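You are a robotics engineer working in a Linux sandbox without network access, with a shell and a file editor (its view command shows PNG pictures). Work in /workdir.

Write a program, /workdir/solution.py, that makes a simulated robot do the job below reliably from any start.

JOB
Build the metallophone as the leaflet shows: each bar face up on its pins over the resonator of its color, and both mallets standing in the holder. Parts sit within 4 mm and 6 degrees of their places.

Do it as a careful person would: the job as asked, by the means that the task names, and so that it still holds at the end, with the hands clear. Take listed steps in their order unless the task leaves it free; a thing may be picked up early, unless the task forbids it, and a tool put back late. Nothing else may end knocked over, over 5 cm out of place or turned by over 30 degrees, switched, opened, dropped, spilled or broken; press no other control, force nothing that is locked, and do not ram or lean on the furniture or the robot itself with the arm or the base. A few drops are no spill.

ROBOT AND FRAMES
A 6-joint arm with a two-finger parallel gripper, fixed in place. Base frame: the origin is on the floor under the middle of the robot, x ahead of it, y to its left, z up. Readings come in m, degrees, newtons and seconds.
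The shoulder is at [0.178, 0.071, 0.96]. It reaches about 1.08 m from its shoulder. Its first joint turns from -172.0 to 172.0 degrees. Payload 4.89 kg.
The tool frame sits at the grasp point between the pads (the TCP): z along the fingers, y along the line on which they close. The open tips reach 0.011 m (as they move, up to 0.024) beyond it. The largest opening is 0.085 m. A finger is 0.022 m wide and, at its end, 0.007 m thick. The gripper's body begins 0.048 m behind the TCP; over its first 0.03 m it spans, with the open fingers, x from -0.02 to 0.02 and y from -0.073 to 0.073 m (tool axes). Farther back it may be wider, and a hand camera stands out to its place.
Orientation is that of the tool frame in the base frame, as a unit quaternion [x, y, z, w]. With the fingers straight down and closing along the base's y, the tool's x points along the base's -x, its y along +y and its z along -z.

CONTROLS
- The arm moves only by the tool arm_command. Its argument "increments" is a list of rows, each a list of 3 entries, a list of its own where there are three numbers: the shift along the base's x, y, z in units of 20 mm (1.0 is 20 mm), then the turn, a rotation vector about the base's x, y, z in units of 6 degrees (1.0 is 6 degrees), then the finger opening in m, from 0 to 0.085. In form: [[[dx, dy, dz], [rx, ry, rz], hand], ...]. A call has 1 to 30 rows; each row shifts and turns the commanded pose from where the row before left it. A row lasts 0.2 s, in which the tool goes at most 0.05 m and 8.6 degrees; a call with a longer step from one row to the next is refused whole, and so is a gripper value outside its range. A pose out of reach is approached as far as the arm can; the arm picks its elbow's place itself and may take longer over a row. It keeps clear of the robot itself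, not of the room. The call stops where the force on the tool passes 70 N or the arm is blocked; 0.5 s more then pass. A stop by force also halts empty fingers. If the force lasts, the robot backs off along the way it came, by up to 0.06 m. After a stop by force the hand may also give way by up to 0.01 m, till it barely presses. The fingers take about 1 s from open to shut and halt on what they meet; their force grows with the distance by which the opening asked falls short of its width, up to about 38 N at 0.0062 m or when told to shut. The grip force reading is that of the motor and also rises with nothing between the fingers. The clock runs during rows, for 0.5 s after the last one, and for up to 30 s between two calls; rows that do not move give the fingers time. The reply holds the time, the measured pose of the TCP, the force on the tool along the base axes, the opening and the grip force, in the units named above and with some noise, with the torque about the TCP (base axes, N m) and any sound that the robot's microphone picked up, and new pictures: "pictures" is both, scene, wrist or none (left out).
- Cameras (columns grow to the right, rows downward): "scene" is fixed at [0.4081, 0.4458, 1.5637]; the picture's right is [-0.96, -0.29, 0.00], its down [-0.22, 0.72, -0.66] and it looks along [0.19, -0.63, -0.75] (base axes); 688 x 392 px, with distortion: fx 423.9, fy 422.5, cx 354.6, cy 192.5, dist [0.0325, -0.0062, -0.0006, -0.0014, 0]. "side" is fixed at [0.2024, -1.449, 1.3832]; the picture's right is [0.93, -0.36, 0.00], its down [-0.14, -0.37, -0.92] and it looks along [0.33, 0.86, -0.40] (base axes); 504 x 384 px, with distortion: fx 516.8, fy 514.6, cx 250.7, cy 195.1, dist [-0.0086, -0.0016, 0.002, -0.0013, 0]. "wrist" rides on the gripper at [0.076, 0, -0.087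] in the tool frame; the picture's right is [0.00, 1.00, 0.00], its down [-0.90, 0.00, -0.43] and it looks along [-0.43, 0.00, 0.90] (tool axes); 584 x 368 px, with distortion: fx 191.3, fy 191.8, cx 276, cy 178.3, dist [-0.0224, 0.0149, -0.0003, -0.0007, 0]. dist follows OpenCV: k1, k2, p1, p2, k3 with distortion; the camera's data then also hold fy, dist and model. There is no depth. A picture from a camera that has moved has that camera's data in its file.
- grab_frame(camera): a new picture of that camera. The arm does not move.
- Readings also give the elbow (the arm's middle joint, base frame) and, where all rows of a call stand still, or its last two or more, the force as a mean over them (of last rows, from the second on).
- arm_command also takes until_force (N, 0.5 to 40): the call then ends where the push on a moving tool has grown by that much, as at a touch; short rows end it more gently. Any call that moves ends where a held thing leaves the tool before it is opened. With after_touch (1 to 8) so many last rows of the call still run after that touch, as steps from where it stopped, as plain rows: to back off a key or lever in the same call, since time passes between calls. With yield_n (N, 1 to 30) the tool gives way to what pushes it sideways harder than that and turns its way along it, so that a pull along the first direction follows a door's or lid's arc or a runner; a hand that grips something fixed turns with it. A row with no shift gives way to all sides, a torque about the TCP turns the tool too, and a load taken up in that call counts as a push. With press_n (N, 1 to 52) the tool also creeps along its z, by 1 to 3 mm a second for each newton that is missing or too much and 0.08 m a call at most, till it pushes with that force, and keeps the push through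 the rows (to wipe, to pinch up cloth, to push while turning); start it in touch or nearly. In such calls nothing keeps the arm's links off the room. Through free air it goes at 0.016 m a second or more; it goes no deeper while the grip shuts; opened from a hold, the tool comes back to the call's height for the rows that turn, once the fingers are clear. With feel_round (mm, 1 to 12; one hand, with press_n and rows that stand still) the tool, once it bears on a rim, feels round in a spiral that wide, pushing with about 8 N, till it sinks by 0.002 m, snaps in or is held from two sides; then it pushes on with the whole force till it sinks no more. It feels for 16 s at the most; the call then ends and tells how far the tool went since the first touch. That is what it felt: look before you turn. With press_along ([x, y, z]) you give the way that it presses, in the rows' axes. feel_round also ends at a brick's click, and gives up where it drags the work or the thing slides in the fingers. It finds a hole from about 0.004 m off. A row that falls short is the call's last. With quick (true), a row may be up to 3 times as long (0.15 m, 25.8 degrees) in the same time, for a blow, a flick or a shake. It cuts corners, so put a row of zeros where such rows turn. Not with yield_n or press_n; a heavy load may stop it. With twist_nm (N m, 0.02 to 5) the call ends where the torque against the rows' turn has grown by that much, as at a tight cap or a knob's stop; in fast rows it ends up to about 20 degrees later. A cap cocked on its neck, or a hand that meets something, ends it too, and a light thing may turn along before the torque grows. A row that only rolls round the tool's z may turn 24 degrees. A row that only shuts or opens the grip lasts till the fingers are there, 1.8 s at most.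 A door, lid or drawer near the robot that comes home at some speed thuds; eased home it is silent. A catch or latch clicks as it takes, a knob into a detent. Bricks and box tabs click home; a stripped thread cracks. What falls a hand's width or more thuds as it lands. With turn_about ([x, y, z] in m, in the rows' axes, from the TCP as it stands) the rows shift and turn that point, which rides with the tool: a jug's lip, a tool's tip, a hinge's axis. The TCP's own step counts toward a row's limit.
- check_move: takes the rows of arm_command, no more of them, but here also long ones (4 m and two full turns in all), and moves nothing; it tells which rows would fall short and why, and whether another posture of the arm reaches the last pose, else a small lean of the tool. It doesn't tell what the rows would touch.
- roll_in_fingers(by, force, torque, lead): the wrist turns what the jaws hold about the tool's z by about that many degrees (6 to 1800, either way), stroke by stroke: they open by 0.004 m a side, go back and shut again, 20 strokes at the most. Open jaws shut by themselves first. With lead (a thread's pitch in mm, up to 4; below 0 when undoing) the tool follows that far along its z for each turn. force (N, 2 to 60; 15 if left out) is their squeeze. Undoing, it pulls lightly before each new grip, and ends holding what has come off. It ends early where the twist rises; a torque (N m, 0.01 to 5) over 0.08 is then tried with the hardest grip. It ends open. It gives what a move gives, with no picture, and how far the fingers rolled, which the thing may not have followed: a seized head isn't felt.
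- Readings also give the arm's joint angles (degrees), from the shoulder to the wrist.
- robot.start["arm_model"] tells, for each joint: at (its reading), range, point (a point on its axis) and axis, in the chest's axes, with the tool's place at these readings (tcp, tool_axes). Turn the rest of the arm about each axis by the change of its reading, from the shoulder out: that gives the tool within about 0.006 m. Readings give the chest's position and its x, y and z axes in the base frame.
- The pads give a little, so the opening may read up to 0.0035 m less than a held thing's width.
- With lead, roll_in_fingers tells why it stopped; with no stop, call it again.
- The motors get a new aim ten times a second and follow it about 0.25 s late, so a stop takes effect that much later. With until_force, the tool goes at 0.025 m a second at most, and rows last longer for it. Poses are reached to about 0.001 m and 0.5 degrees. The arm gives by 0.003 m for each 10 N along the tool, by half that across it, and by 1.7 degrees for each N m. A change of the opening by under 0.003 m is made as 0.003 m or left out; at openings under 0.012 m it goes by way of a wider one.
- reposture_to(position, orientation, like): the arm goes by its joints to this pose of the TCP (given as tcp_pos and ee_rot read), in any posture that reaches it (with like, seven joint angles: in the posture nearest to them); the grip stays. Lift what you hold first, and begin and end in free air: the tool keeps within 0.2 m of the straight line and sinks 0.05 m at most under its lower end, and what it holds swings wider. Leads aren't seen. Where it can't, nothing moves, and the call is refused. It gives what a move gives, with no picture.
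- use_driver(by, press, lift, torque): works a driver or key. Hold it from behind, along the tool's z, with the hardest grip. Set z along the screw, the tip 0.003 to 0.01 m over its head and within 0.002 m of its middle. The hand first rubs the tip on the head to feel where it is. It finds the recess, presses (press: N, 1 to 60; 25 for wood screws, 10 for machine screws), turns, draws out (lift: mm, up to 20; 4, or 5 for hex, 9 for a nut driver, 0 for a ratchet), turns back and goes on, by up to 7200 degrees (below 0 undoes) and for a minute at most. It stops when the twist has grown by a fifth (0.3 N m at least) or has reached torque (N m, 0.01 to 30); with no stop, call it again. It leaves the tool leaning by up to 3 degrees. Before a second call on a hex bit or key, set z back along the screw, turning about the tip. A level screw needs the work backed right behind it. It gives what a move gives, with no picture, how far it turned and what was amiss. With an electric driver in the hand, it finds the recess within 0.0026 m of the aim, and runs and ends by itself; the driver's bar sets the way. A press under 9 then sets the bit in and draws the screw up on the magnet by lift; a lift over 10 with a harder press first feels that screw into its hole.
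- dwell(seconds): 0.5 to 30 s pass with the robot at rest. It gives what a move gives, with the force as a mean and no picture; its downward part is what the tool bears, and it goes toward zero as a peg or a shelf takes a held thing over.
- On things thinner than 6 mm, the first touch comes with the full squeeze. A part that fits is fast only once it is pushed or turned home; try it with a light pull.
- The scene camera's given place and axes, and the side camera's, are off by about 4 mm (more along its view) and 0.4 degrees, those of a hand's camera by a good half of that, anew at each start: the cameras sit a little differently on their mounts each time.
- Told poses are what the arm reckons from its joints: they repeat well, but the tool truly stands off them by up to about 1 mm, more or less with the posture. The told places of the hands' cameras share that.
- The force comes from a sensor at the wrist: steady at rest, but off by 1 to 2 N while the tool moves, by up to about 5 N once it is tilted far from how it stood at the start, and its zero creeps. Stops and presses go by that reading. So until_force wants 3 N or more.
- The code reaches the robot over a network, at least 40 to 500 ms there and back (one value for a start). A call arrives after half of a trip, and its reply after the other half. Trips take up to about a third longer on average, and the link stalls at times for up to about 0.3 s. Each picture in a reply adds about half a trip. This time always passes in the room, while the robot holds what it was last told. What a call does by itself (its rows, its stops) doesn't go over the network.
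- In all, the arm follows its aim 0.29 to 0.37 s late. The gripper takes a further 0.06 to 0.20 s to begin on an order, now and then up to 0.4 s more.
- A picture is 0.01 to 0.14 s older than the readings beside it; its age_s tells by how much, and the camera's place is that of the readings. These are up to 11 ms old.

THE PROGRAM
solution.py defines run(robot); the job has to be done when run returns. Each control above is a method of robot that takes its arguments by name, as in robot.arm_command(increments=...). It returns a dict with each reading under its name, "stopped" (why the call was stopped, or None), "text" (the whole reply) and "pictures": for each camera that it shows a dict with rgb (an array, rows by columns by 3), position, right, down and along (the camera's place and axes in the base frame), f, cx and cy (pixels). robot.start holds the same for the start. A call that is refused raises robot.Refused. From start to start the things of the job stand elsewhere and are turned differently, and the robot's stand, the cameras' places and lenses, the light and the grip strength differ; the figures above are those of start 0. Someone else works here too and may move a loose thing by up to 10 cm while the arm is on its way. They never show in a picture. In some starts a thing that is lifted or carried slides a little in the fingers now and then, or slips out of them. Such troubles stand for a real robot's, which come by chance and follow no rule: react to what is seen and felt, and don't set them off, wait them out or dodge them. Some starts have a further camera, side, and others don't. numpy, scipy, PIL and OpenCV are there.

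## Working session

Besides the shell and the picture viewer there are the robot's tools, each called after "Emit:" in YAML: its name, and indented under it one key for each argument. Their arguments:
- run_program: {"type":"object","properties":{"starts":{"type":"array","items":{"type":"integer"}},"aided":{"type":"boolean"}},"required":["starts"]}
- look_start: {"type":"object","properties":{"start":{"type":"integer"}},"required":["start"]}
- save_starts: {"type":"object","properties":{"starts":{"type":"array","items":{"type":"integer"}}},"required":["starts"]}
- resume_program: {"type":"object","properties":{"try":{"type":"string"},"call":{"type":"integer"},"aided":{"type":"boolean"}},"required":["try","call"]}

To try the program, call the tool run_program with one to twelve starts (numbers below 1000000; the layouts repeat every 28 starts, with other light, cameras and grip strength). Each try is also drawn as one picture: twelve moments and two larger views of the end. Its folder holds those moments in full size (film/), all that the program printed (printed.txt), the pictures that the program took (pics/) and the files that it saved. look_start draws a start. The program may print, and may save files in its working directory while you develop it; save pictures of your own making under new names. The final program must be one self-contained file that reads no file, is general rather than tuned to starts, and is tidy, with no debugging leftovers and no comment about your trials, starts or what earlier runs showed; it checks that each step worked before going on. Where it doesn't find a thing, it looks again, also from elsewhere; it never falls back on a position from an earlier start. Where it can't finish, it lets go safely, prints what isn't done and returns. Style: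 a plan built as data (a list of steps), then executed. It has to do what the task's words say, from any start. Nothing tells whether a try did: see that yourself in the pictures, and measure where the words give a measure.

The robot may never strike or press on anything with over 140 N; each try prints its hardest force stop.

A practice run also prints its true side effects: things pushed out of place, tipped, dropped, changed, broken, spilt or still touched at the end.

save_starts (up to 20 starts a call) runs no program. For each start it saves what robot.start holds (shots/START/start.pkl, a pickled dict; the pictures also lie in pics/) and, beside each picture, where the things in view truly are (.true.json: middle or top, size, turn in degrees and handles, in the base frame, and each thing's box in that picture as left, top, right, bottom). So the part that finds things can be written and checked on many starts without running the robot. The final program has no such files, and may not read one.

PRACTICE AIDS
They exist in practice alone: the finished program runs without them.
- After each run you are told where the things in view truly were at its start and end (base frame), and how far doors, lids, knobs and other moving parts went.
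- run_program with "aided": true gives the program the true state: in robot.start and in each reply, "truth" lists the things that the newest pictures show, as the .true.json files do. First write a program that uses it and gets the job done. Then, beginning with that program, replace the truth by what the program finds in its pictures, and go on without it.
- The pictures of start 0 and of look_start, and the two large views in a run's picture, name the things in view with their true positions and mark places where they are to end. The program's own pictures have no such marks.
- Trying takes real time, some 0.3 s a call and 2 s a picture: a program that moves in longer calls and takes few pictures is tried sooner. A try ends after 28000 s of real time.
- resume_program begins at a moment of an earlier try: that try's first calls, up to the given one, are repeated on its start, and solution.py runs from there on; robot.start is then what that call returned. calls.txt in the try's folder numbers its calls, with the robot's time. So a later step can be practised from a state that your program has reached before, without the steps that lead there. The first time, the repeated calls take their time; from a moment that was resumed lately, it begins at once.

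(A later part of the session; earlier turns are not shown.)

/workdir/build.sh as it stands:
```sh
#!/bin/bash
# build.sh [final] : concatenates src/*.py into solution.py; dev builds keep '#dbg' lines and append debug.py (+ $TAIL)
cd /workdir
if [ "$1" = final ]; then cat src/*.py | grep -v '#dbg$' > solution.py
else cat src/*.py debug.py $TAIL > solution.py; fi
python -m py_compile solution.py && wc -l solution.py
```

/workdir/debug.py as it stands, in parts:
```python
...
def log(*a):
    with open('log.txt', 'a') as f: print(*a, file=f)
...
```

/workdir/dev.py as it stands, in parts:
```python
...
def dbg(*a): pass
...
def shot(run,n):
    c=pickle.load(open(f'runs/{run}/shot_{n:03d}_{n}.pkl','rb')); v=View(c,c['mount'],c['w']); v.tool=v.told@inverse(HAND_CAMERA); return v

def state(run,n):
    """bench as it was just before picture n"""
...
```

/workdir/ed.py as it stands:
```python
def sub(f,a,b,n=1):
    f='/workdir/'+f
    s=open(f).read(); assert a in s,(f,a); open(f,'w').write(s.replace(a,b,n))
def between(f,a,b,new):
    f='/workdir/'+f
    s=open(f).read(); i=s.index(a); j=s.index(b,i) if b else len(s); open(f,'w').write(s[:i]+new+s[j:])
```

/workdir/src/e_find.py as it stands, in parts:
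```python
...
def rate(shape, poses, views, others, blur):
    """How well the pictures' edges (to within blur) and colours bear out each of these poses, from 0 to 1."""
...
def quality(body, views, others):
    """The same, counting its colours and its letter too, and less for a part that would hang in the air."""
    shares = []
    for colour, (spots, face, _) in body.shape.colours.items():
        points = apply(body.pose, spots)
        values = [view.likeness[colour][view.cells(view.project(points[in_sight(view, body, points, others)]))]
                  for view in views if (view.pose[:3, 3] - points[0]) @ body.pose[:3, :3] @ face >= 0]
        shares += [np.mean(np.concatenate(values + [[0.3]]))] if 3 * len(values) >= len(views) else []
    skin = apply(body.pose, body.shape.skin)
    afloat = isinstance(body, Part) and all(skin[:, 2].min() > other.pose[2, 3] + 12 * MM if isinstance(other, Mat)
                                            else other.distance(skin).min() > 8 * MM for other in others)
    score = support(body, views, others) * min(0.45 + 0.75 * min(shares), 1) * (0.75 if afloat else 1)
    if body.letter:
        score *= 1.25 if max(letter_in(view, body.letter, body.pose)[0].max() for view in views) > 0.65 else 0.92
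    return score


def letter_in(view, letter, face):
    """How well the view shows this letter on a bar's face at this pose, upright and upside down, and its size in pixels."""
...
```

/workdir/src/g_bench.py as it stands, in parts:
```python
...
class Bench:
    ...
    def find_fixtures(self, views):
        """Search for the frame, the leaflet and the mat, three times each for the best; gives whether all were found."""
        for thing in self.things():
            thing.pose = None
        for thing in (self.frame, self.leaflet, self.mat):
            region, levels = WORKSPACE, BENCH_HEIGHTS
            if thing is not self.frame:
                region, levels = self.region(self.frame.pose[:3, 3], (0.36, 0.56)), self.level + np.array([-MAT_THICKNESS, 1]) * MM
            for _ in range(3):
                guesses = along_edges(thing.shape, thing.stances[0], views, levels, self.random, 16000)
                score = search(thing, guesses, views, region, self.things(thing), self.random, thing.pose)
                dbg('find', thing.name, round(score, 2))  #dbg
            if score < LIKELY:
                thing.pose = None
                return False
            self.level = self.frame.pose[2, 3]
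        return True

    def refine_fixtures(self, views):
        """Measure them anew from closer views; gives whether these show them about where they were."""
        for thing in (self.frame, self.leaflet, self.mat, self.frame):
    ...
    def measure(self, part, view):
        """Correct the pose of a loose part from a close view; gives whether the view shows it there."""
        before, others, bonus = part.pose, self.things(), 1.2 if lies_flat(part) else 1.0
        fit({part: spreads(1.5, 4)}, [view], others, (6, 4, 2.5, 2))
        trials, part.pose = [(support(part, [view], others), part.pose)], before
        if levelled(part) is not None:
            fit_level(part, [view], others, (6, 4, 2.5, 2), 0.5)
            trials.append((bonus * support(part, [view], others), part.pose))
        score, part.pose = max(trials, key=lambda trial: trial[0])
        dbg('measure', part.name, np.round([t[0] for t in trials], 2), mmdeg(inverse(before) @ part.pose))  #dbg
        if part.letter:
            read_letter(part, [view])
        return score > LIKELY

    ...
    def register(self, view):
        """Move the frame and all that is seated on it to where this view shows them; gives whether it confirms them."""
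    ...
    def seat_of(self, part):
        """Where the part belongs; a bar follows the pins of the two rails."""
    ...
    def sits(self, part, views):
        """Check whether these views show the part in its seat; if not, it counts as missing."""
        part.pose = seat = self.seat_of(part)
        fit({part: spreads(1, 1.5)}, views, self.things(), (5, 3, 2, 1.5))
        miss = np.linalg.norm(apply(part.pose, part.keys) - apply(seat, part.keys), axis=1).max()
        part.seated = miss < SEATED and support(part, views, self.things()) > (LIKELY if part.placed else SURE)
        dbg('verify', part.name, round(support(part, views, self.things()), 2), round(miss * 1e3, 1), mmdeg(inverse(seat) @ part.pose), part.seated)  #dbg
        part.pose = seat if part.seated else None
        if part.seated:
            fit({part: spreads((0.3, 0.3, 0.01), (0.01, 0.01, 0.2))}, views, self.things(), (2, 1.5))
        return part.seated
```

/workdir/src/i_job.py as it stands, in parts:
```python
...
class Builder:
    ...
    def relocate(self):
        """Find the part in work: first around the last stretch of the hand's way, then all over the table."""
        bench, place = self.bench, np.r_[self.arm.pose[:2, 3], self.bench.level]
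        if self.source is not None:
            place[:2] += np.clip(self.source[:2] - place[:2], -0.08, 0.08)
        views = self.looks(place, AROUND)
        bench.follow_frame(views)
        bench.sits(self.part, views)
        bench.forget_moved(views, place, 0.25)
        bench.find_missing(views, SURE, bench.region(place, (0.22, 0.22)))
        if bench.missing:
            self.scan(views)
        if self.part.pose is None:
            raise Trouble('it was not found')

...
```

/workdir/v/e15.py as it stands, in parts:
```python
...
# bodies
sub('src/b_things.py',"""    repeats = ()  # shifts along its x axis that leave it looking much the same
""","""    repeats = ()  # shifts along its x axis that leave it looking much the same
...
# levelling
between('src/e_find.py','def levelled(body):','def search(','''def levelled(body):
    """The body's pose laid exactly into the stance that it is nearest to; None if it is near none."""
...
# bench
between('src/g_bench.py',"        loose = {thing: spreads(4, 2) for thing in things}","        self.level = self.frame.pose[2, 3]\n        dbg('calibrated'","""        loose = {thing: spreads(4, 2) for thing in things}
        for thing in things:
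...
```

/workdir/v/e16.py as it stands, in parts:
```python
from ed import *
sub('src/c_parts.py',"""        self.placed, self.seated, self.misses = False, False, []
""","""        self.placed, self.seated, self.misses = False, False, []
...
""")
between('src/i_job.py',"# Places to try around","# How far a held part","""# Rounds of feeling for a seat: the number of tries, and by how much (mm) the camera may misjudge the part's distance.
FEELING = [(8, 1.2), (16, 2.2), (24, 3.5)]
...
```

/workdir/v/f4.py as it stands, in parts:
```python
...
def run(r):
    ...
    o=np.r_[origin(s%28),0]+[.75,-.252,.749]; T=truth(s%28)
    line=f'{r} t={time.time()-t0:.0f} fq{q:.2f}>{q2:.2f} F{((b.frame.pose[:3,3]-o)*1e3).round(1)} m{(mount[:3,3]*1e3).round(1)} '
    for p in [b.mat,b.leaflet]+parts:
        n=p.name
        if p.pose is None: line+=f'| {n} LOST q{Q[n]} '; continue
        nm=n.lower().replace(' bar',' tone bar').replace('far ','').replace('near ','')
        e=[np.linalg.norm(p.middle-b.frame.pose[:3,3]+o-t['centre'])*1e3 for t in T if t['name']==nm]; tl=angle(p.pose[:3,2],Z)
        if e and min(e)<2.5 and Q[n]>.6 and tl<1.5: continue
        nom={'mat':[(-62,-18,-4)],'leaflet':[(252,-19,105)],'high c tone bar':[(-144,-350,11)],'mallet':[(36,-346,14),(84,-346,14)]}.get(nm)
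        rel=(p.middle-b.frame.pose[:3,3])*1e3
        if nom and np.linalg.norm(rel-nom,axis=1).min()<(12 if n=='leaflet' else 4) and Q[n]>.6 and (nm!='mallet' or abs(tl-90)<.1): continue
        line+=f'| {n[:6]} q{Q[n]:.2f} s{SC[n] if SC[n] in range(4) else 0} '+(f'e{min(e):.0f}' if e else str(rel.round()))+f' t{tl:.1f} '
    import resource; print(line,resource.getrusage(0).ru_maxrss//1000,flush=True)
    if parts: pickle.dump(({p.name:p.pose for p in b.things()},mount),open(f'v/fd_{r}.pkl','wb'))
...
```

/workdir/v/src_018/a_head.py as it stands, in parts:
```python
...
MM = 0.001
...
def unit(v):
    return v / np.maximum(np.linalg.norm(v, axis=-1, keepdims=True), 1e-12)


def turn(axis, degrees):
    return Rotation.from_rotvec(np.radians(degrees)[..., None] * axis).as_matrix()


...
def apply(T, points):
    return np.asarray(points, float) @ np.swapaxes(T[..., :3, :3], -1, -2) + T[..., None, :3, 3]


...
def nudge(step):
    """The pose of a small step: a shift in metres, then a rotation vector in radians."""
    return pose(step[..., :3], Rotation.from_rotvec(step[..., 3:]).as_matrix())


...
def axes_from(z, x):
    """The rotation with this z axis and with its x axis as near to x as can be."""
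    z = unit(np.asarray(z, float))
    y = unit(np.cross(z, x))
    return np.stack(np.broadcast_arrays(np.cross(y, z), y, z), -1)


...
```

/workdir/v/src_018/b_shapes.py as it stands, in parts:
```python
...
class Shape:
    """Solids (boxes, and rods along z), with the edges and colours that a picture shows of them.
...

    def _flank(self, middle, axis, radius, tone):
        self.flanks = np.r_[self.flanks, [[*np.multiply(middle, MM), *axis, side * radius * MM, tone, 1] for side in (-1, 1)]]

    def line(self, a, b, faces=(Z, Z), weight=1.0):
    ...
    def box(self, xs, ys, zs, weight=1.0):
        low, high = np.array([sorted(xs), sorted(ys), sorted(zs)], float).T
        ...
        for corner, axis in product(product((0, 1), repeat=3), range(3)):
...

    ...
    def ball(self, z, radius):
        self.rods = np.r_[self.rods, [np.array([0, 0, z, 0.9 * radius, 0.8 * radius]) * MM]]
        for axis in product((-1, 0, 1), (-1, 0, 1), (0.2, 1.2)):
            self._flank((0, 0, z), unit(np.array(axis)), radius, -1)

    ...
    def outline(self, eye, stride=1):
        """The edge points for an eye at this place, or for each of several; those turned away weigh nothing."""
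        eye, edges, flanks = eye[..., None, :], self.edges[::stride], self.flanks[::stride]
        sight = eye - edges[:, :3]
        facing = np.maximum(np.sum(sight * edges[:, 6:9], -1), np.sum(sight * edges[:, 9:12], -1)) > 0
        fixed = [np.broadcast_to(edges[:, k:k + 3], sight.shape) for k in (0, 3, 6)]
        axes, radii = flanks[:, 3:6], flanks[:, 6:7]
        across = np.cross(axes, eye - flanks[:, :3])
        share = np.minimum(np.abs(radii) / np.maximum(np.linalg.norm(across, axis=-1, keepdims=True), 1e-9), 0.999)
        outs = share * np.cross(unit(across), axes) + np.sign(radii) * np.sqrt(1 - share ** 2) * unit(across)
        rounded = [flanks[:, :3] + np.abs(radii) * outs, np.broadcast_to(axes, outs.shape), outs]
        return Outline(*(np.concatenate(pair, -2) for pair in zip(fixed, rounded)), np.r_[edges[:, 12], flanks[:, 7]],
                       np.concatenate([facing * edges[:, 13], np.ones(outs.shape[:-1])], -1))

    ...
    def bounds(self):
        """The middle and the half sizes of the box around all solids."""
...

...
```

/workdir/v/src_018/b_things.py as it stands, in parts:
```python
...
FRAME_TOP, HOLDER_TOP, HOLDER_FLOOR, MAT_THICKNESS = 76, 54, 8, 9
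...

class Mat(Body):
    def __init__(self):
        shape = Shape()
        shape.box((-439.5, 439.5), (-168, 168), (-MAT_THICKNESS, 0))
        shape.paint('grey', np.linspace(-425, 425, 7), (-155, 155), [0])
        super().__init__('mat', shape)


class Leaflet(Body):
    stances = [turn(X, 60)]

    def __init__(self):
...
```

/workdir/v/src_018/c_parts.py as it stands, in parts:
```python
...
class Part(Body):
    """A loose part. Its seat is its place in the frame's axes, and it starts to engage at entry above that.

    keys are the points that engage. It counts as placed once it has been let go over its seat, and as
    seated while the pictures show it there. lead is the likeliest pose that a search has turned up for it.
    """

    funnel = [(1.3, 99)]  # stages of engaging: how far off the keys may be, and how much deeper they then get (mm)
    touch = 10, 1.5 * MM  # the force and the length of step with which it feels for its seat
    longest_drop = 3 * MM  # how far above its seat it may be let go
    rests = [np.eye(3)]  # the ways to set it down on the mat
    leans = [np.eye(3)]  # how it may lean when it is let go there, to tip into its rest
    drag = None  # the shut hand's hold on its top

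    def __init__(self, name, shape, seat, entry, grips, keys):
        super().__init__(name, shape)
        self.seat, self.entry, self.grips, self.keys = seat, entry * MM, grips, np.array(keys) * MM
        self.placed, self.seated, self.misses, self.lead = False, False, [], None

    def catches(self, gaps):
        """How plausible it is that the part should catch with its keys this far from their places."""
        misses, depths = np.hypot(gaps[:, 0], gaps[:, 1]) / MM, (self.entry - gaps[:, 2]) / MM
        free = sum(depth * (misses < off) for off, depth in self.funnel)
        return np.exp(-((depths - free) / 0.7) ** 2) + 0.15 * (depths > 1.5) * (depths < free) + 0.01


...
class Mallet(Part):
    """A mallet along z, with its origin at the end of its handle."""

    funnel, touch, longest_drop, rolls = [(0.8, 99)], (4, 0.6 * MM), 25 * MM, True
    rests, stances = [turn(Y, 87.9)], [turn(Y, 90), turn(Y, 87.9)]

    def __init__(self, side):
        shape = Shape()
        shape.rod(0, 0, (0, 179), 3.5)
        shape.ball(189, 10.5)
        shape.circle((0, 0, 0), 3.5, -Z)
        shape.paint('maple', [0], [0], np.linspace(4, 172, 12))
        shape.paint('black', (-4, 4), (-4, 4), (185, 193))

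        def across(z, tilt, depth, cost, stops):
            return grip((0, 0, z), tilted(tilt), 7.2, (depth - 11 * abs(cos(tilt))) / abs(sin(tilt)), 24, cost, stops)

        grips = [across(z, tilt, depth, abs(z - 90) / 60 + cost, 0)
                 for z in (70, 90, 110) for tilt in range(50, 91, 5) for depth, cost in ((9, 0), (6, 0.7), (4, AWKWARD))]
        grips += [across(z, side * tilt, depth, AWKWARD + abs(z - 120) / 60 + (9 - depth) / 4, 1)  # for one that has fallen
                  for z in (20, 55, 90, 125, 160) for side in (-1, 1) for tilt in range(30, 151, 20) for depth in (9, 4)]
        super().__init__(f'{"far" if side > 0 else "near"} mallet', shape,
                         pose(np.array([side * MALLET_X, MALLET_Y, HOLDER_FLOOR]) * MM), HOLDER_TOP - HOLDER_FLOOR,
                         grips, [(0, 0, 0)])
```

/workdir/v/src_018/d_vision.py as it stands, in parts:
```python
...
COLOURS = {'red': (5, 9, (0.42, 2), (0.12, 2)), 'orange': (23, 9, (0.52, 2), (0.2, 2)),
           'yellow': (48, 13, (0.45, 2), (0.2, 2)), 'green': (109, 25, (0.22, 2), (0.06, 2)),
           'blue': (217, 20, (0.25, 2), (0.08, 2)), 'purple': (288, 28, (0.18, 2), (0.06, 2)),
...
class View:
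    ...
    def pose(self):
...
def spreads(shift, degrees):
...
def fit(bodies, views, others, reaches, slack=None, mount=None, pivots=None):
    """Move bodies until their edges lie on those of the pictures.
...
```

View /workdir/v/a.png

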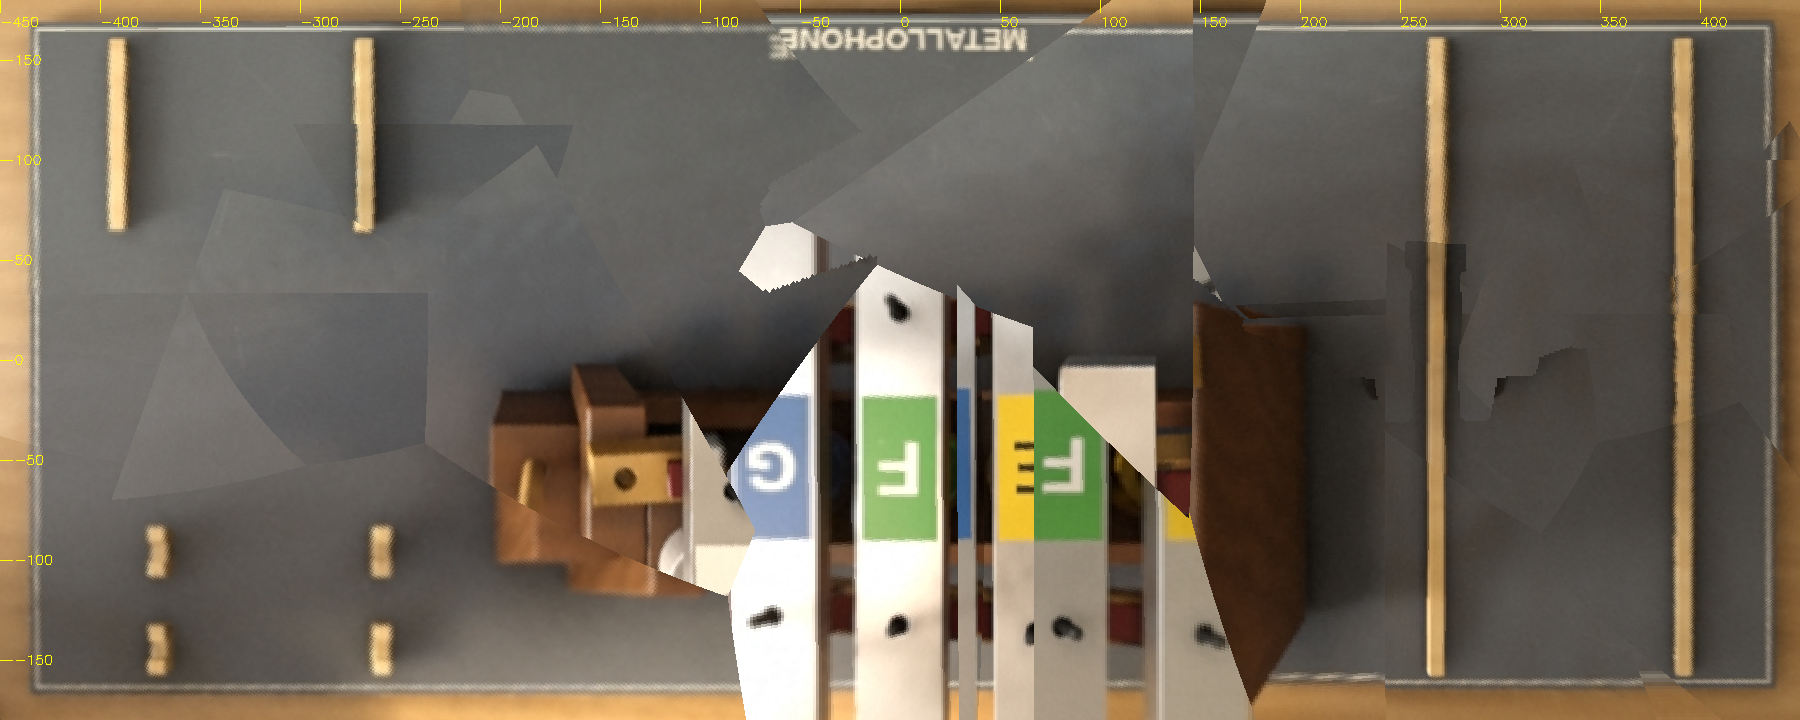

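```bash
cd /workdir && export OMP_NUM_THREADS=1 && python - <<'E'
from ed import *
sub('src/b_things.py','''class Mat(Body):
    def __init__(self):
        shape = Shape()
        shape.box((-439.5, 439.5), (-168, 168), (-MAT_THICKNESS, 0))
''','''class Mat(Body):
    """The kit's mat along x, with the battens for the bars and the cradles for the mallets."""

    def __init__(self):
        shape = Shape()
        shape.box((-439.5, 439.5), (-168, 168), (-MAT_THICKNESS, 0))
        for x in (-391.5, -268, 268, 391.5):
            shape.box((x - 4, x + 4), (64 if x < 0 else -158, 160), (0, 7), 0)
        for x, y in product((-372, -260), (-96, -144)):
            shape.box((x - 4, x + 4), (y - 12, y + 12), (0, 11), 0)
''')
sub('src/g_bench.py','''            self.level = self.frame.pose[2, 3]
        return True
''','''            self.level = self.frame.pose[2, 3]
        if self.mat.pose[:3, 0] @ self.frame.pose[:3, 1] < 0:  # its long battens are at the frame's wide end
            self.mat.pose = self.mat.pose @ pose(rotation=turn(Z, 180))
        return True
''')
sub('src/b_shapes.py','''    def _flank(self, middle, axis, radius, tone):
        self.flanks = np.r_[self.flanks, [[*np.multiply(middle, MM), *axis, side * radius * MM, tone, 1] for side in (-1, 1)]]
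''','''    def _flank(self, middle, axis, radius, tone, weight=1.0):
        self.flanks = np.r_[self.flanks, [[*np.multiply(middle, MM), *axis, side * radius * MM, tone, weight] for side in (-1, 1)]]
''')
sub('src/b_shapes.py',"unit(np.array(axis)), radius, -1)","unit(np.array(axis)), radius, -1, 2.5)")
sub('src/b_shapes.py',"np.ones(outs.shape[:-1])], -1))","np.broadcast_to(flanks[:, 8], outs.shape[:-1])], -1))")
sub('src/d_vision.py',"'yellow': (48, 13, (0.45, 2), (0.2, 2))","'yellow': (53, 17, (0.4, 2), (0.2, 2))")
sub('src/e_find.py','''        score *= 1.25 if max(letter_in(view, body.letter, body.pose)[0].max() for view in views) > 0.65 else 0.92
''','''        matches, sizes = zip(*[letter_in(view, body.letter, body.pose) for view in views])
        score *= 1.25 if np.max(matches) > 0.65 else 0.7 if max(sizes) > 14 else 0.9
''')
sub('src/c_parts.py','''    drag = None  # the shut hand's hold on its top
''','''    drag = None  # the shut hand's hold on its top
    sway = 0  # by about how many degrees it leans in its seat
''')
sub('src/c_parts.py',"funnel, touch, longest_drop, rolls = [(0.8, 99)], (4, 0.6 * MM), 25 * MM, True","funnel, touch, longest_drop, sway, rolls = [(0.8, 99)], (4, 0.6 * MM), 25 * MM, 1.3, True")
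sub('src/g_bench.py','''        part.pose = seat = self.seat_of(part)
        fit(''','''        leans = self.seat_of(part) @ nudge(self.random.normal(0, spreads(0, (part.sway, part.sway, 0)), (300, 6)))
        part.pose = seat = leans[rate(part.shape, leans, views, [], 1.5 * MM).argmax()]
        fit(''')
sub('src/g_bench.py','''        dbg('measure', part.name''','''        if part.rolls:
            part.pose = pose(part.pose[:3, 3], axes_from(part.pose[:3, 2], before[:3, 0]))
        dbg('measure', part.name''')
sub('src/i_job.py','''        if self.source is not None:
            place[:2]''','''        if self.part.placed:
            place = bench.seat_of(self.part)[:3, 3]
        elif self.source is not None:
            place[:2]''')
sub('src/i_job.py','"""Find the part in work: first around the last stretch of the hand\'s way, then all over the table."""','"""Find the part in work: first where it was left or along the hand\'s last way, then all over the table."""')
E
cat > v/q8.py <<'E'
# replay all verify calls: present scores, and absent scores (same check on the picture before the part was there is not available -> other mallet seat)
from dev import *
import dev,sys,os
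for r in sorted(os.listdir('runs')):
    if r[:3] not in ('018','020') or r=='018_start41': continue
    T=open(f'runs/{r}/log.txt').read(); out=r[4:]
    def chk(part_i,ns,unseat=False):
        b,v=state(r,ns[0]); views=[shot(r,n) for n in ns]; p=b.parts[part_i]; p.placed=True
        if b.part and b.in_hand is not None: b.part.pose=None
        p.pose=None; p.seated=False; b.register(views[0]); Q=[]; dev.dbg=lambda w,*a: Q.append(a) if w=='verify' else 0
        b.sits(p,views); return f' {Q[0][1]:.2f}/{Q[0][2]}'
    pics=lambda s:[int(x) for x in re.findall(r'pic(\d+)',s)]
    far=pics(T.split('STEP fit the far mallet')[1].split('STEP')[0]); near=pics(T.split('STEP fit the near mallet')[1].split('STEP')[0]); ins=pics(T.split('STEP inspect')[1])[:3]
    print(out,'present',chk(18,far[-1:]),chk(19,near[-1:]),chk(18,ins),chk(19,ins),'absent',chk(19,far[-1:]),chk(19,near[:1]))
E
python v/q8.py
```

```text
start32 present  0.60/0.7  0.62/1.0  0.79/1.8  0.78/2.1 absent  0.27/0.7  0.00/0.0
start37 present  0.67/0.3  0.70/0.6  0.80/0.9  0.70/0.9 absent  0.27/0.6  0.00/0.0
start45 present  0.68/0.8  0.51/0.6  0.77/1.9  0.66/1.6 absent  0.21/0.0  0.00/0.0
start50 present  0.75/1.2  0.72/0.4  0.83/1.1  0.76/1.0 absent  0.43/0.5  0.00/0.0
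start66 present  0.72/0.5  0.68/0.6  0.82/1.2  0.74/1.1 absent  0.26/0.3  0.00/0.0
start39 present  0.64/0.2  0.71/0.3  0.82/0.9  0.70/1.6 absent  0.21/0.3  0.00/0.0
start53 present  0.64/0.5  0.56/0.5  0.79/1.9  0.76/2.4 absent  0.28/1.2  0.00/0.0
start55 present  0.71/0.6  0.65/0.6  0.82/1.0  0.75/0.8 absent  0.32/0.7  0.00/0.0
start69 present  0.64/0.6  0.75/0.1  0.82/1.2  0.75/1.3 absent  0.34/0.6  0.00/0.0
start75 present  0.72/0.4  0.67/0.4  0.82/1.8  0.77/1.3 absent  0.25/0.5  0.00/0.0
start85 present  0.60/0.3  0.61/1.5  0.77/1.5  0.71/2.0 absent  0.40/0.4  0.00/0.0
```

```bash
cd /workdir && export OMP_NUM_THREADS=1 && python - <<'E'
from ed import *
sub('src/i_job.py',"            place = bench.seat_of(self.part)[:3, 3]\n","            place = apply(bench.seat_of(self.part), [self.part.shape.bounds[0]])[0]\n")
E
sed -i "s/'mat':\[(-62,-18,-4)\]/'mat':[(-60,-18,1)]/" v/f4.py; time timeout 570 python v/f4.py 020_start53 020_start85 020_start55 020_start75 017 018_start45 014_start9 014_start10 | cut -c1-250
```

```text
014_start10 t=82 fq0.74>0.81 F[-0.7 -0.4  0.7] m[0.1 0.7 1.4] | white  q0.72 s0 [-137. -244.   19.] t0.0 | near p q0.79 s0 e0 t16.2  364
014_start9 t=82 fq0.85>0.86 F[ 1.  -0.2 -0.9] m[ 0.5 -0.1  0.1] | white  q0.76 s0 [ -33. -306.   19.] t0.0 | G bar q1.01 s0 e1 t4.1  363
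017_start3 t=108 fq0.74>0.76 F[-2.   0.8  0. ] m[ 0.7 -0.6  2.9] | white  q0.72 s0 [ -22. -254.   20.] t0.0  429
018_start45 t=116 fq0.73>0.74 F[-0.1 -1.2  0.7] m[ 0.4 -0.8 -1. ] | white  q0.59 s1 [ 135. -117.   10.] t59.3 | near p q0.80 s1 e2 t90.0  409
020_start55 t=102 fq0.88>0.87 F[-1.6 -0.1  0.5] m[ 1.1  1.7 -1.5] | white  q0.87 s0 [ -22. -254.   19.] t0.0  409
020_start53 t=156 fq0.84>0.78 F[-0.6  1.7 -0.3] m[ 2.  -0.2 -0.8] | orange q0.58 s1 e1 t0.0 | yellow q0.64 s1 e1 t46.2 | white  q0.72 s0 [ -15. -432.   19.] t0.0 | near p q0.61 s1 e1 t90.0  429
020_start75 t=102 fq0.77>0.78 F[-0.6 -2.2  0.3] m[ 0.5  1.4 -1.6] | white  q0.72 s0 [ -22. -254.   19.] t0.0 | G bar q0.92 s0 e1 t38.1  409
020_start85 t=107 fq0.78>0.79 F[-0.2  0.6 -0.3] m[ 0.2 -0.5 -4.3] | white  q0.81 s0 [ -22. -254.   19.] t0.0 | G bar q0.84 s0 e1 t32.5  429
real	7m33.787s
user	14m1.537s
sys	0m4.123s
```

```bash
cd /workdir && TAIL= ./build.sh
```

```text
1892 solution.py
```

Emit:
run_program:
  starts: [56,42,34,77,76,52]

```text
start 56: the program ran to its end; ended at 876 s after 323 calls; force stops 0; side effects: none; picture: runs/021_start56/film.png
truly, at the start (base frame, m): pin rail middle [0.56, -0.27, 0.765], turned -90.0 degrees; pin rail middle [0.615, -0.27, 0.765], turned -90.0 degrees; low c tone bar middle [0.718, 0.06, 0.76], turned -90.0 degrees; red resonator middle [0.728, -0.566, 0.788], turned -90.0 degrees; d tone bar middle [0.55, 0.06, 0.76], turned -90.0 degrees; orange resonator middle [0.668, -0.626, 0.784], turned -90.0 degrees; e tone bar middle [0.83, 0.06, 0.76], turned -90.0 degrees; yellow resonator middle [0.728, -0.686, 0.78], turned -90.0 degrees; f tone bar middle [0.606, 0.06, 0.76], turned -90.0 degrees; green resonator middle [0.668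, -0.506, 0.778], turned -90.0 degrees; g tone bar middle [0.55, -0.6, 0.76], turned -90.0 degrees; blue resonator middle [0.656, -0.685, 0.775], turned -157.0 degrees; a tone bar middle [0.763, 0.073, 0.76], turned -87.0 degrees; purple resonator middle [0.739, -0.633, 0.772], turned -125.0 degrees; b tone bar middle [0.662, 0.06, 0.76], turned -90.0 degrees; pink resonator middle [0.668, -0.566, 0.769], turned -90.0 degrees
truly, at the end (base frame, m): pin rail middle [0.703, -0.252, 0.841], turned -87.0 degrees; pin rail middle [0.797, -0.252, 0.841], turned -93.0 degrees; low c tone bar middle [0.75, -0.112, 0.846], turned 0.0 degrees; red resonator middle [0.75, -0.113, 0.798], turned -71.0 degrees; d tone bar middle [0.75, -0.152, 0.846], turned 0.0 degrees; orange resonator middle [0.75, -0.153, 0.802], turned -103.0 degrees; e tone bar middle [0.75, -0.192, 0.846], turned 0.0 degrees; yellow resonator middle [0.751, -0.193, 0.806], turned -129.0 degrees; f tone bar middle [0.751, -0.232, 0.846], turned 0.0 degrees; green resonator middle [0.75, -0.233, 0.808], turned -69.0 degrees; g tone bar middle [0.75, -0.272, 0.846], turned 0.0 degrees; blue resonator middle [0.751, -0.273, 0.811], turned 179.0 degrees; a tone bar middle [0.75, -0.312, 0.846], turned 0.0 degrees; purple resonator middle [0.75, -0.313, 0.814], turned -157.0 degrees; b tone bar middle [0.749, -0.351, 0.846], turned 0.0 degrees; pink resonator middle [0.75, -0.352, 0.817], turned -79.0 degrees
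The metallophone is built.

start 42: the program ran to its end; ended at 759 s after 306 calls; force stops 0; side effects: none; picture: runs/021_start42/film.png
truly, at the start (base frame, m): pin rail middle [0.61, -0.17, 0.765], turned -90.0 degrees; pin rail middle [0.665, -0.17, 0.765], turned -90.0 degrees; low c tone bar middle [0.768, 0.16, 0.76], turned -90.0 degrees; red resonator middle [0.945, -0.327, 0.777], turned -164.0 degrees; d tone bar middle [0.6, 0.16, 0.76], turned -90.0 degrees; orange resonator middle [0.718, -0.526, 0.784], turned -90.0 degrees; e tone bar middle [0.88, 0.16, 0.76], turned -90.0 degrees; yellow resonator middle [0.763, -0.594, 0.78], turned -179.0 degrees; f tone bar middle [0.656, 0.16, 0.76], turned -90.0 degrees; green resonator middle [0.718, -0.406, 0.778], turned -90.0 degrees; g tone bar middle [0.6, -0.5, 0.76], turned -90.0 degrees; blue resonator middle [0.718, -0.586, 0.775], turned -90.0 degrees; a tone bar middle [0.824, 0.16, 0.76], turned -90.0 degrees; purple resonator middle [0.778, -0.526, 0.772], turned -90.0 degrees; b tone bar middle [0.712, 0.16, 0.76], turned -90.0 degrees; pink resonator middle [0.718, -0.466, 0.769], turned -90.0 degrees
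truly, at the end (base frame, m): pin rail middle [0.754, -0.152, 0.841], turned -87.0 degrees; pin rail middle [0.847, -0.152, 0.841], turned -93.0 degrees; low c tone bar middle [0.8, -0.011, 0.846], turned 0.0 degrees; red resonator middle [0.8, -0.012, 0.798], turned 176.0 degrees; d tone bar middle [0.801, -0.051, 0.846], turned 0.0 degrees; orange resonator middle [0.801, -0.052, 0.802], turned -64.0 degrees; e tone bar middle [0.8, -0.092, 0.846], turned 0.0 degrees; yellow resonator middle [0.801, -0.092, 0.806], turned 141.0 degrees; f tone bar middle [0.8, -0.131, 0.846], turned 0.0 degrees; green resonator middle [0.801, -0.132, 0.808], turned -68.0 degrees; g tone bar middle [0.8, -0.171, 0.846], turned 0.0 degrees; blue resonator middle [0.801, -0.172, 0.811], turned -101.0 degrees; a tone bar middle [0.8, -0.211, 0.846], turned 0.0 degrees; purple resonator middle [0.8, -0.211, 0.814], turned -133.0 degrees; b tone bar middle [0.8, -0.251, 0.846], turned 0.0 degrees; pink resonator middle [0.8, -0.251, 0.817], turned -77.0 degrees
The metallophone is built.

start 34: the program ran to its end; ended at 750 s after 300 calls; force stops 0; side effects: none; picture: runs/021_start34/film.png
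truly, at the start (base frame, m): pin rail middle [0.592, -0.126, 0.765], turned -90.0 degrees; pin rail middle [0.665, -0.12, 0.765], turned -90.0 degrees; low c tone bar middle [0.768, 0.21, 0.76], turned -90.0 degrees; red resonator middle [0.778, -0.416, 0.788], turned -90.0 degrees; d tone bar middle [0.6, 0.21, 0.76], turned -90.0 degrees; orange resonator middle [0.718, -0.476, 0.784], turned -90.0 degrees; e tone bar middle [0.88, 0.21, 0.76], turned -90.0 degrees; yellow resonator middle [0.778, -0.536, 0.78], turned -90.0 degrees; f tone bar middle [0.656, 0.21, 0.76], turned -90.0 degrees; green resonator middle [0.718, -0.356, 0.778], turned -90.0 degrees; g tone bar middle [0.608, -0.539, 0.756], turned 99.0 degrees; blue resonator middle [0.718, -0.536, 0.775], turned -90.0 degrees; a tone bar middle [0.824, 0.21, 0.76], turned -90.0 degrees; purple resonator middle [0.778, -0.476, 0.772], turned -90.0 degrees; b tone bar middle [0.712, 0.21, 0.76], turned -90.0 degrees; pink resonator middle [0.586, -0.354, 0.769], turned -42.0 degrees
truly, at the end (base frame, m): pin rail middle [0.754, -0.102, 0.841], turned -87.0 degrees; pin rail middle [0.846, -0.102, 0.841], turned -94.0 degrees; low c tone bar middle [0.8, 0.038, 0.846], turned 0.0 degrees; red resonator middle [0.8, 0.038, 0.798], turned -58.0 degrees; d tone bar middle [0.8, -0.001, 0.846], turned 0.0 degrees; orange resonator middle [0.8, -0.002, 0.802], turned -58.0 degrees; e tone bar middle [0.8, -0.042, 0.846], turned 0.0 degrees; yellow resonator middle [0.801, -0.042, 0.806], turned -123.0 degrees; f tone bar middle [0.8, -0.082, 0.846], turned 0.0 degrees; green resonator middle [0.799, -0.082, 0.808], turned -79.0 degrees; g tone bar middle [0.8, -0.121, 0.846], turned 0.0 degrees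; blue resonator middle [0.8, -0.122, 0.811], turned -71.0 degrees; a tone bar middle [0.8, -0.162, 0.846], turned 0.0 degrees; purple resonator middle [0.8, -0.161, 0.814], turned -76.0 degrees; b tone bar middle [0.799, -0.202, 0.846], turned 0.0 degrees; pink resonator middle [0.8, -0.202, 0.817], turned -18.0 degrees
The metallophone is built.

start 77: the program ran to its end; ended at 659 s after 281 calls; force stops 0; side effects: none; picture: runs/021_start77/film.png
truly, at the start (base frame, m): pin rail middle [0.61, -0.12, 0.765], turned -90.0 degrees; pin rail middle [0.665, -0.12, 0.765], turned -90.0 degrees; low c tone bar middle [0.768, 0.21, 0.76], turned -90.0 degrees; red resonator middle [0.726, -0.481, 0.788], turned -156.0 degrees; d tone bar middle [0.6, 0.21, 0.76], turned -90.0 degrees; orange resonator middle [0.66, -0.348, 0.784], turned 12.0 degrees; e tone bar middle [0.88, 0.21, 0.76], turned -90.0 degrees; yellow resonator middle [0.778, -0.536, 0.78], turned -90.0 degrees; f tone bar middle [0.656, 0.21, 0.76], turned -90.0 degrees; green resonator middle [0.718, -0.356, 0.778], turned -90.0 degrees; g tone bar middle [0.577, -0.434, 0.758], turned -78.0 degrees; blue resonator middle [0.718, -0.536, 0.775], turned -90.0 degrees; a tone bar middle [0.824, 0.21, 0.76], turned -90.0 degrees; purple resonator middle [0.782, -0.439, 0.772], turned 20.0 degrees; b tone bar middle [0.712, 0.21, 0.76], turned -90.0 degrees; pink resonator middle [0.718, -0.416, 0.769], turned -90.0 degrees
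truly, at the end (base frame, m): pin rail middle [0.754, -0.101, 0.841], turned -87.0 degrees; pin rail middle [0.846, -0.101, 0.841], turned -93.0 degrees; low c tone bar middle [0.8, 0.039, 0.846], turned 0.0 degrees; red resonator middle [0.8, 0.038, 0.798], turned -116.0 degrees; d tone bar middle [0.8, 0.0, 0.846], turned 0.0 degrees; orange resonator middle [0.8, -0.002, 0.802], turned 35.0 degrees; e tone bar middle [0.8, -0.04, 0.846], turned 0.0 degrees; yellow resonator middle [0.8, -0.042, 0.806], turned -113.0 degrees; f tone bar middle [0.799, -0.082, 0.846], turned 0.0 degrees; green resonator middle [0.8, -0.082, 0.808], turned -70.0 degrees; g tone bar middle [0.8, -0.12, 0.846], turned 0.0 degrees; blue resonator middle [0.8, -0.121, 0.811], turned -63.0 degrees; a tone bar middle [0.8, -0.161, 0.846], turned 0.0 degrees; purple resonator middle [0.8, -0.162, 0.814], turned 34.0 degrees; b tone bar middle [0.8, -0.2, 0.846], turned 0.0 degrees; pink resonator middle [0.8, -0.203, 0.817], turned -78.0 degrees
The metallophone is built.

start 76: the program ran to its end; ended at 846 s after 345 calls; force stops 0; side effects: none; picture: runs/021_start76/film.png
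truly, at the start (base frame, m): pin rail middle [0.61, -0.07, 0.765], turned -90.0 degrees; pin rail middle [0.665, -0.07, 0.765], turned -90.0 degrees; low c tone bar middle [0.768, 0.26, 0.76], turned -90.0 degrees; red resonator middle [0.778, -0.366, 0.788], turned -90.0 degrees; d tone bar middle [0.6, 0.26, 0.76], turned -90.0 degrees; orange resonator middle [0.783, -0.478, 0.784], turned 107.0 degrees; e tone bar middle [0.88, 0.26, 0.76], turned -90.0 degrees; yellow resonator middle [0.784, -0.311, 0.78], turned -131.0 degrees; f tone bar middle [0.656, 0.26, 0.76], turned -90.0 degrees; green resonator middle [0.718, -0.306, 0.778], turned -90.0 degrees; g tone bar middle [0.6, -0.4, 0.76], turned -90.0 degrees; blue resonator middle [0.718, -0.486, 0.775], turned -90.0 degrees; a tone bar middle [0.824, 0.26, 0.76], turned -90.0 degrees; purple resonator middle [0.778, -0.426, 0.772], turned -90.0 degrees; b tone bar middle [0.712, 0.26, 0.76], turned -90.0 degrees; pink resonator middle [0.718, -0.366, 0.769], turned -90.0 degrees
truly, at the end (base frame, m): pin rail middle [0.754, -0.052, 0.841], turned -87.0 degrees; pin rail middle [0.846, -0.053, 0.841], turned -93.0 degrees; low c tone bar middle [0.8, 0.088, 0.846], turned 0.0 degrees; red resonator middle [0.801, 0.087, 0.798], turned -62.0 degrees; d tone bar middle [0.8, 0.048, 0.846], turned 0.0 degrees; orange resonator middle [0.8, 0.048, 0.802], turned 139.0 degrees; e tone bar middle [0.8, 0.007, 0.846], turned 0.0 degrees; yellow resonator middle [0.8, 0.008, 0.806], turned -123.0 degrees; f tone bar middle [0.8, -0.032, 0.846], turned 0.0 degrees; green resonator middle [0.8, -0.033, 0.808], turned -78.0 degrees; g tone bar middle [0.8, -0.073, 0.846], turned 0.0 degrees; blue resonator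 middle [0.8, -0.072, 0.811], turned -79.0 degrees; a tone bar middle [0.8, -0.112, 0.846], turned 0.0 degrees; purple resonator middle [0.8, -0.112, 0.814], turned -68.0 degrees; b tone bar middle [0.8, -0.152, 0.846], turned 0.0 degrees; pink resonator middle [0.8, -0.152, 0.817], turned -79.0 degrees
The metallophone is built.

start 52: the program ran to its end; ended at 390 s after 137 calls; force stops 0; side effects: none; picture: runs/021_start52/film.png
truly, at the start (base frame, m): pin rail middle [0.56, -0.12, 0.765], turned -90.0 degrees; pin rail middle [0.6, -0.09, 0.765], turned -88.0 degrees; low c tone bar middle [0.718, 0.21, 0.76], turned -90.0 degrees; red resonator middle [0.728, -0.416, 0.788], turned -90.0 degrees; d tone bar middle [0.55, 0.21, 0.76], turned -90.0 degrees; orange resonator middle [0.668, -0.476, 0.784], turned -90.0 degrees; e tone bar middle [0.83, 0.21, 0.76], turned -90.0 degrees; yellow resonator middle [0.728, -0.536, 0.78], turned -90.0 degrees; f tone bar middle [0.606, 0.21, 0.76], turned -90.0 degrees; green resonator middle [0.666, -0.424, 0.778], turned 152.0 degrees; g tone bar middle [0.55, -0.45, 0.76], turned -90.0 degrees; blue resonator middle [0.668, -0.536, 0.775], turned -90.0 degrees; a tone bar middle [0.774, 0.21, 0.76], turned -90.0 degrees; purple resonator middle [0.728, -0.476, 0.772], turned -90.0 degrees; b tone bar middle [0.662, 0.21, 0.76], turned -90.0 degrees; pink resonator middle [0.889, -0.202, 0.762], turned 94.0 degrees
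truly, at the end (base frame, m): pin rail middle [0.56, -0.12, 0.765], turned -90.0 degrees; pin rail middle [0.6, -0.09, 0.765], turned -88.0 degrees; low c tone bar middle [0.718, 0.21, 0.76], turned -90.0 degrees; red resonator middle [0.751, 0.037, 0.798], turned -55.0 degrees; d tone bar middle [0.55, 0.21, 0.76], turned -90.0 degrees; orange resonator middle [0.75, -0.002, 0.802], turned -66.0 degrees; e tone bar middle [0.83, 0.21, 0.76], turned -90.0 degrees; yellow resonator middle [0.75, -0.042, 0.806], turned -57.0 degrees; f tone bar middle [0.606, 0.21, 0.76], turned -90.0 degrees; green resonator middle [0.726, -0.349, 0.764], turned -54.0 degrees; g tone bar middle [0.55, -0.45, 0.76], turned -90.0 degrees; blue resonator middle [0.668, -0.536, 0.775], turned -90.0 degrees; a tone bar middle [0.774, 0.21, 0.76], turned -90.0 degrees; purple resonator middle [0.728, -0.476, 0.772], turned -90.0 degrees; b tone bar middle [0.662, 0.21, 0.76], turned -90.0 degrees; pink resonator middle [0.889, -0.202, 0.762], turned 94.0 degrees
Could not fit the green resonator: no grip on it is in reach and clear of the other things. Not done: fit the green resonator, fit the blue resonator, fit the purple resonator, fit the pink resonator, fit the white resonator, fit the far pin rail, fit the near pin rail, fit the low C bar, fit the D bar, fit the E bar, fit the F bar, fit the G bar, fit the A bar, fit the B bar, fit the high C bar, fit the far mallet, fit the near mallet, inspect the instrument.
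```

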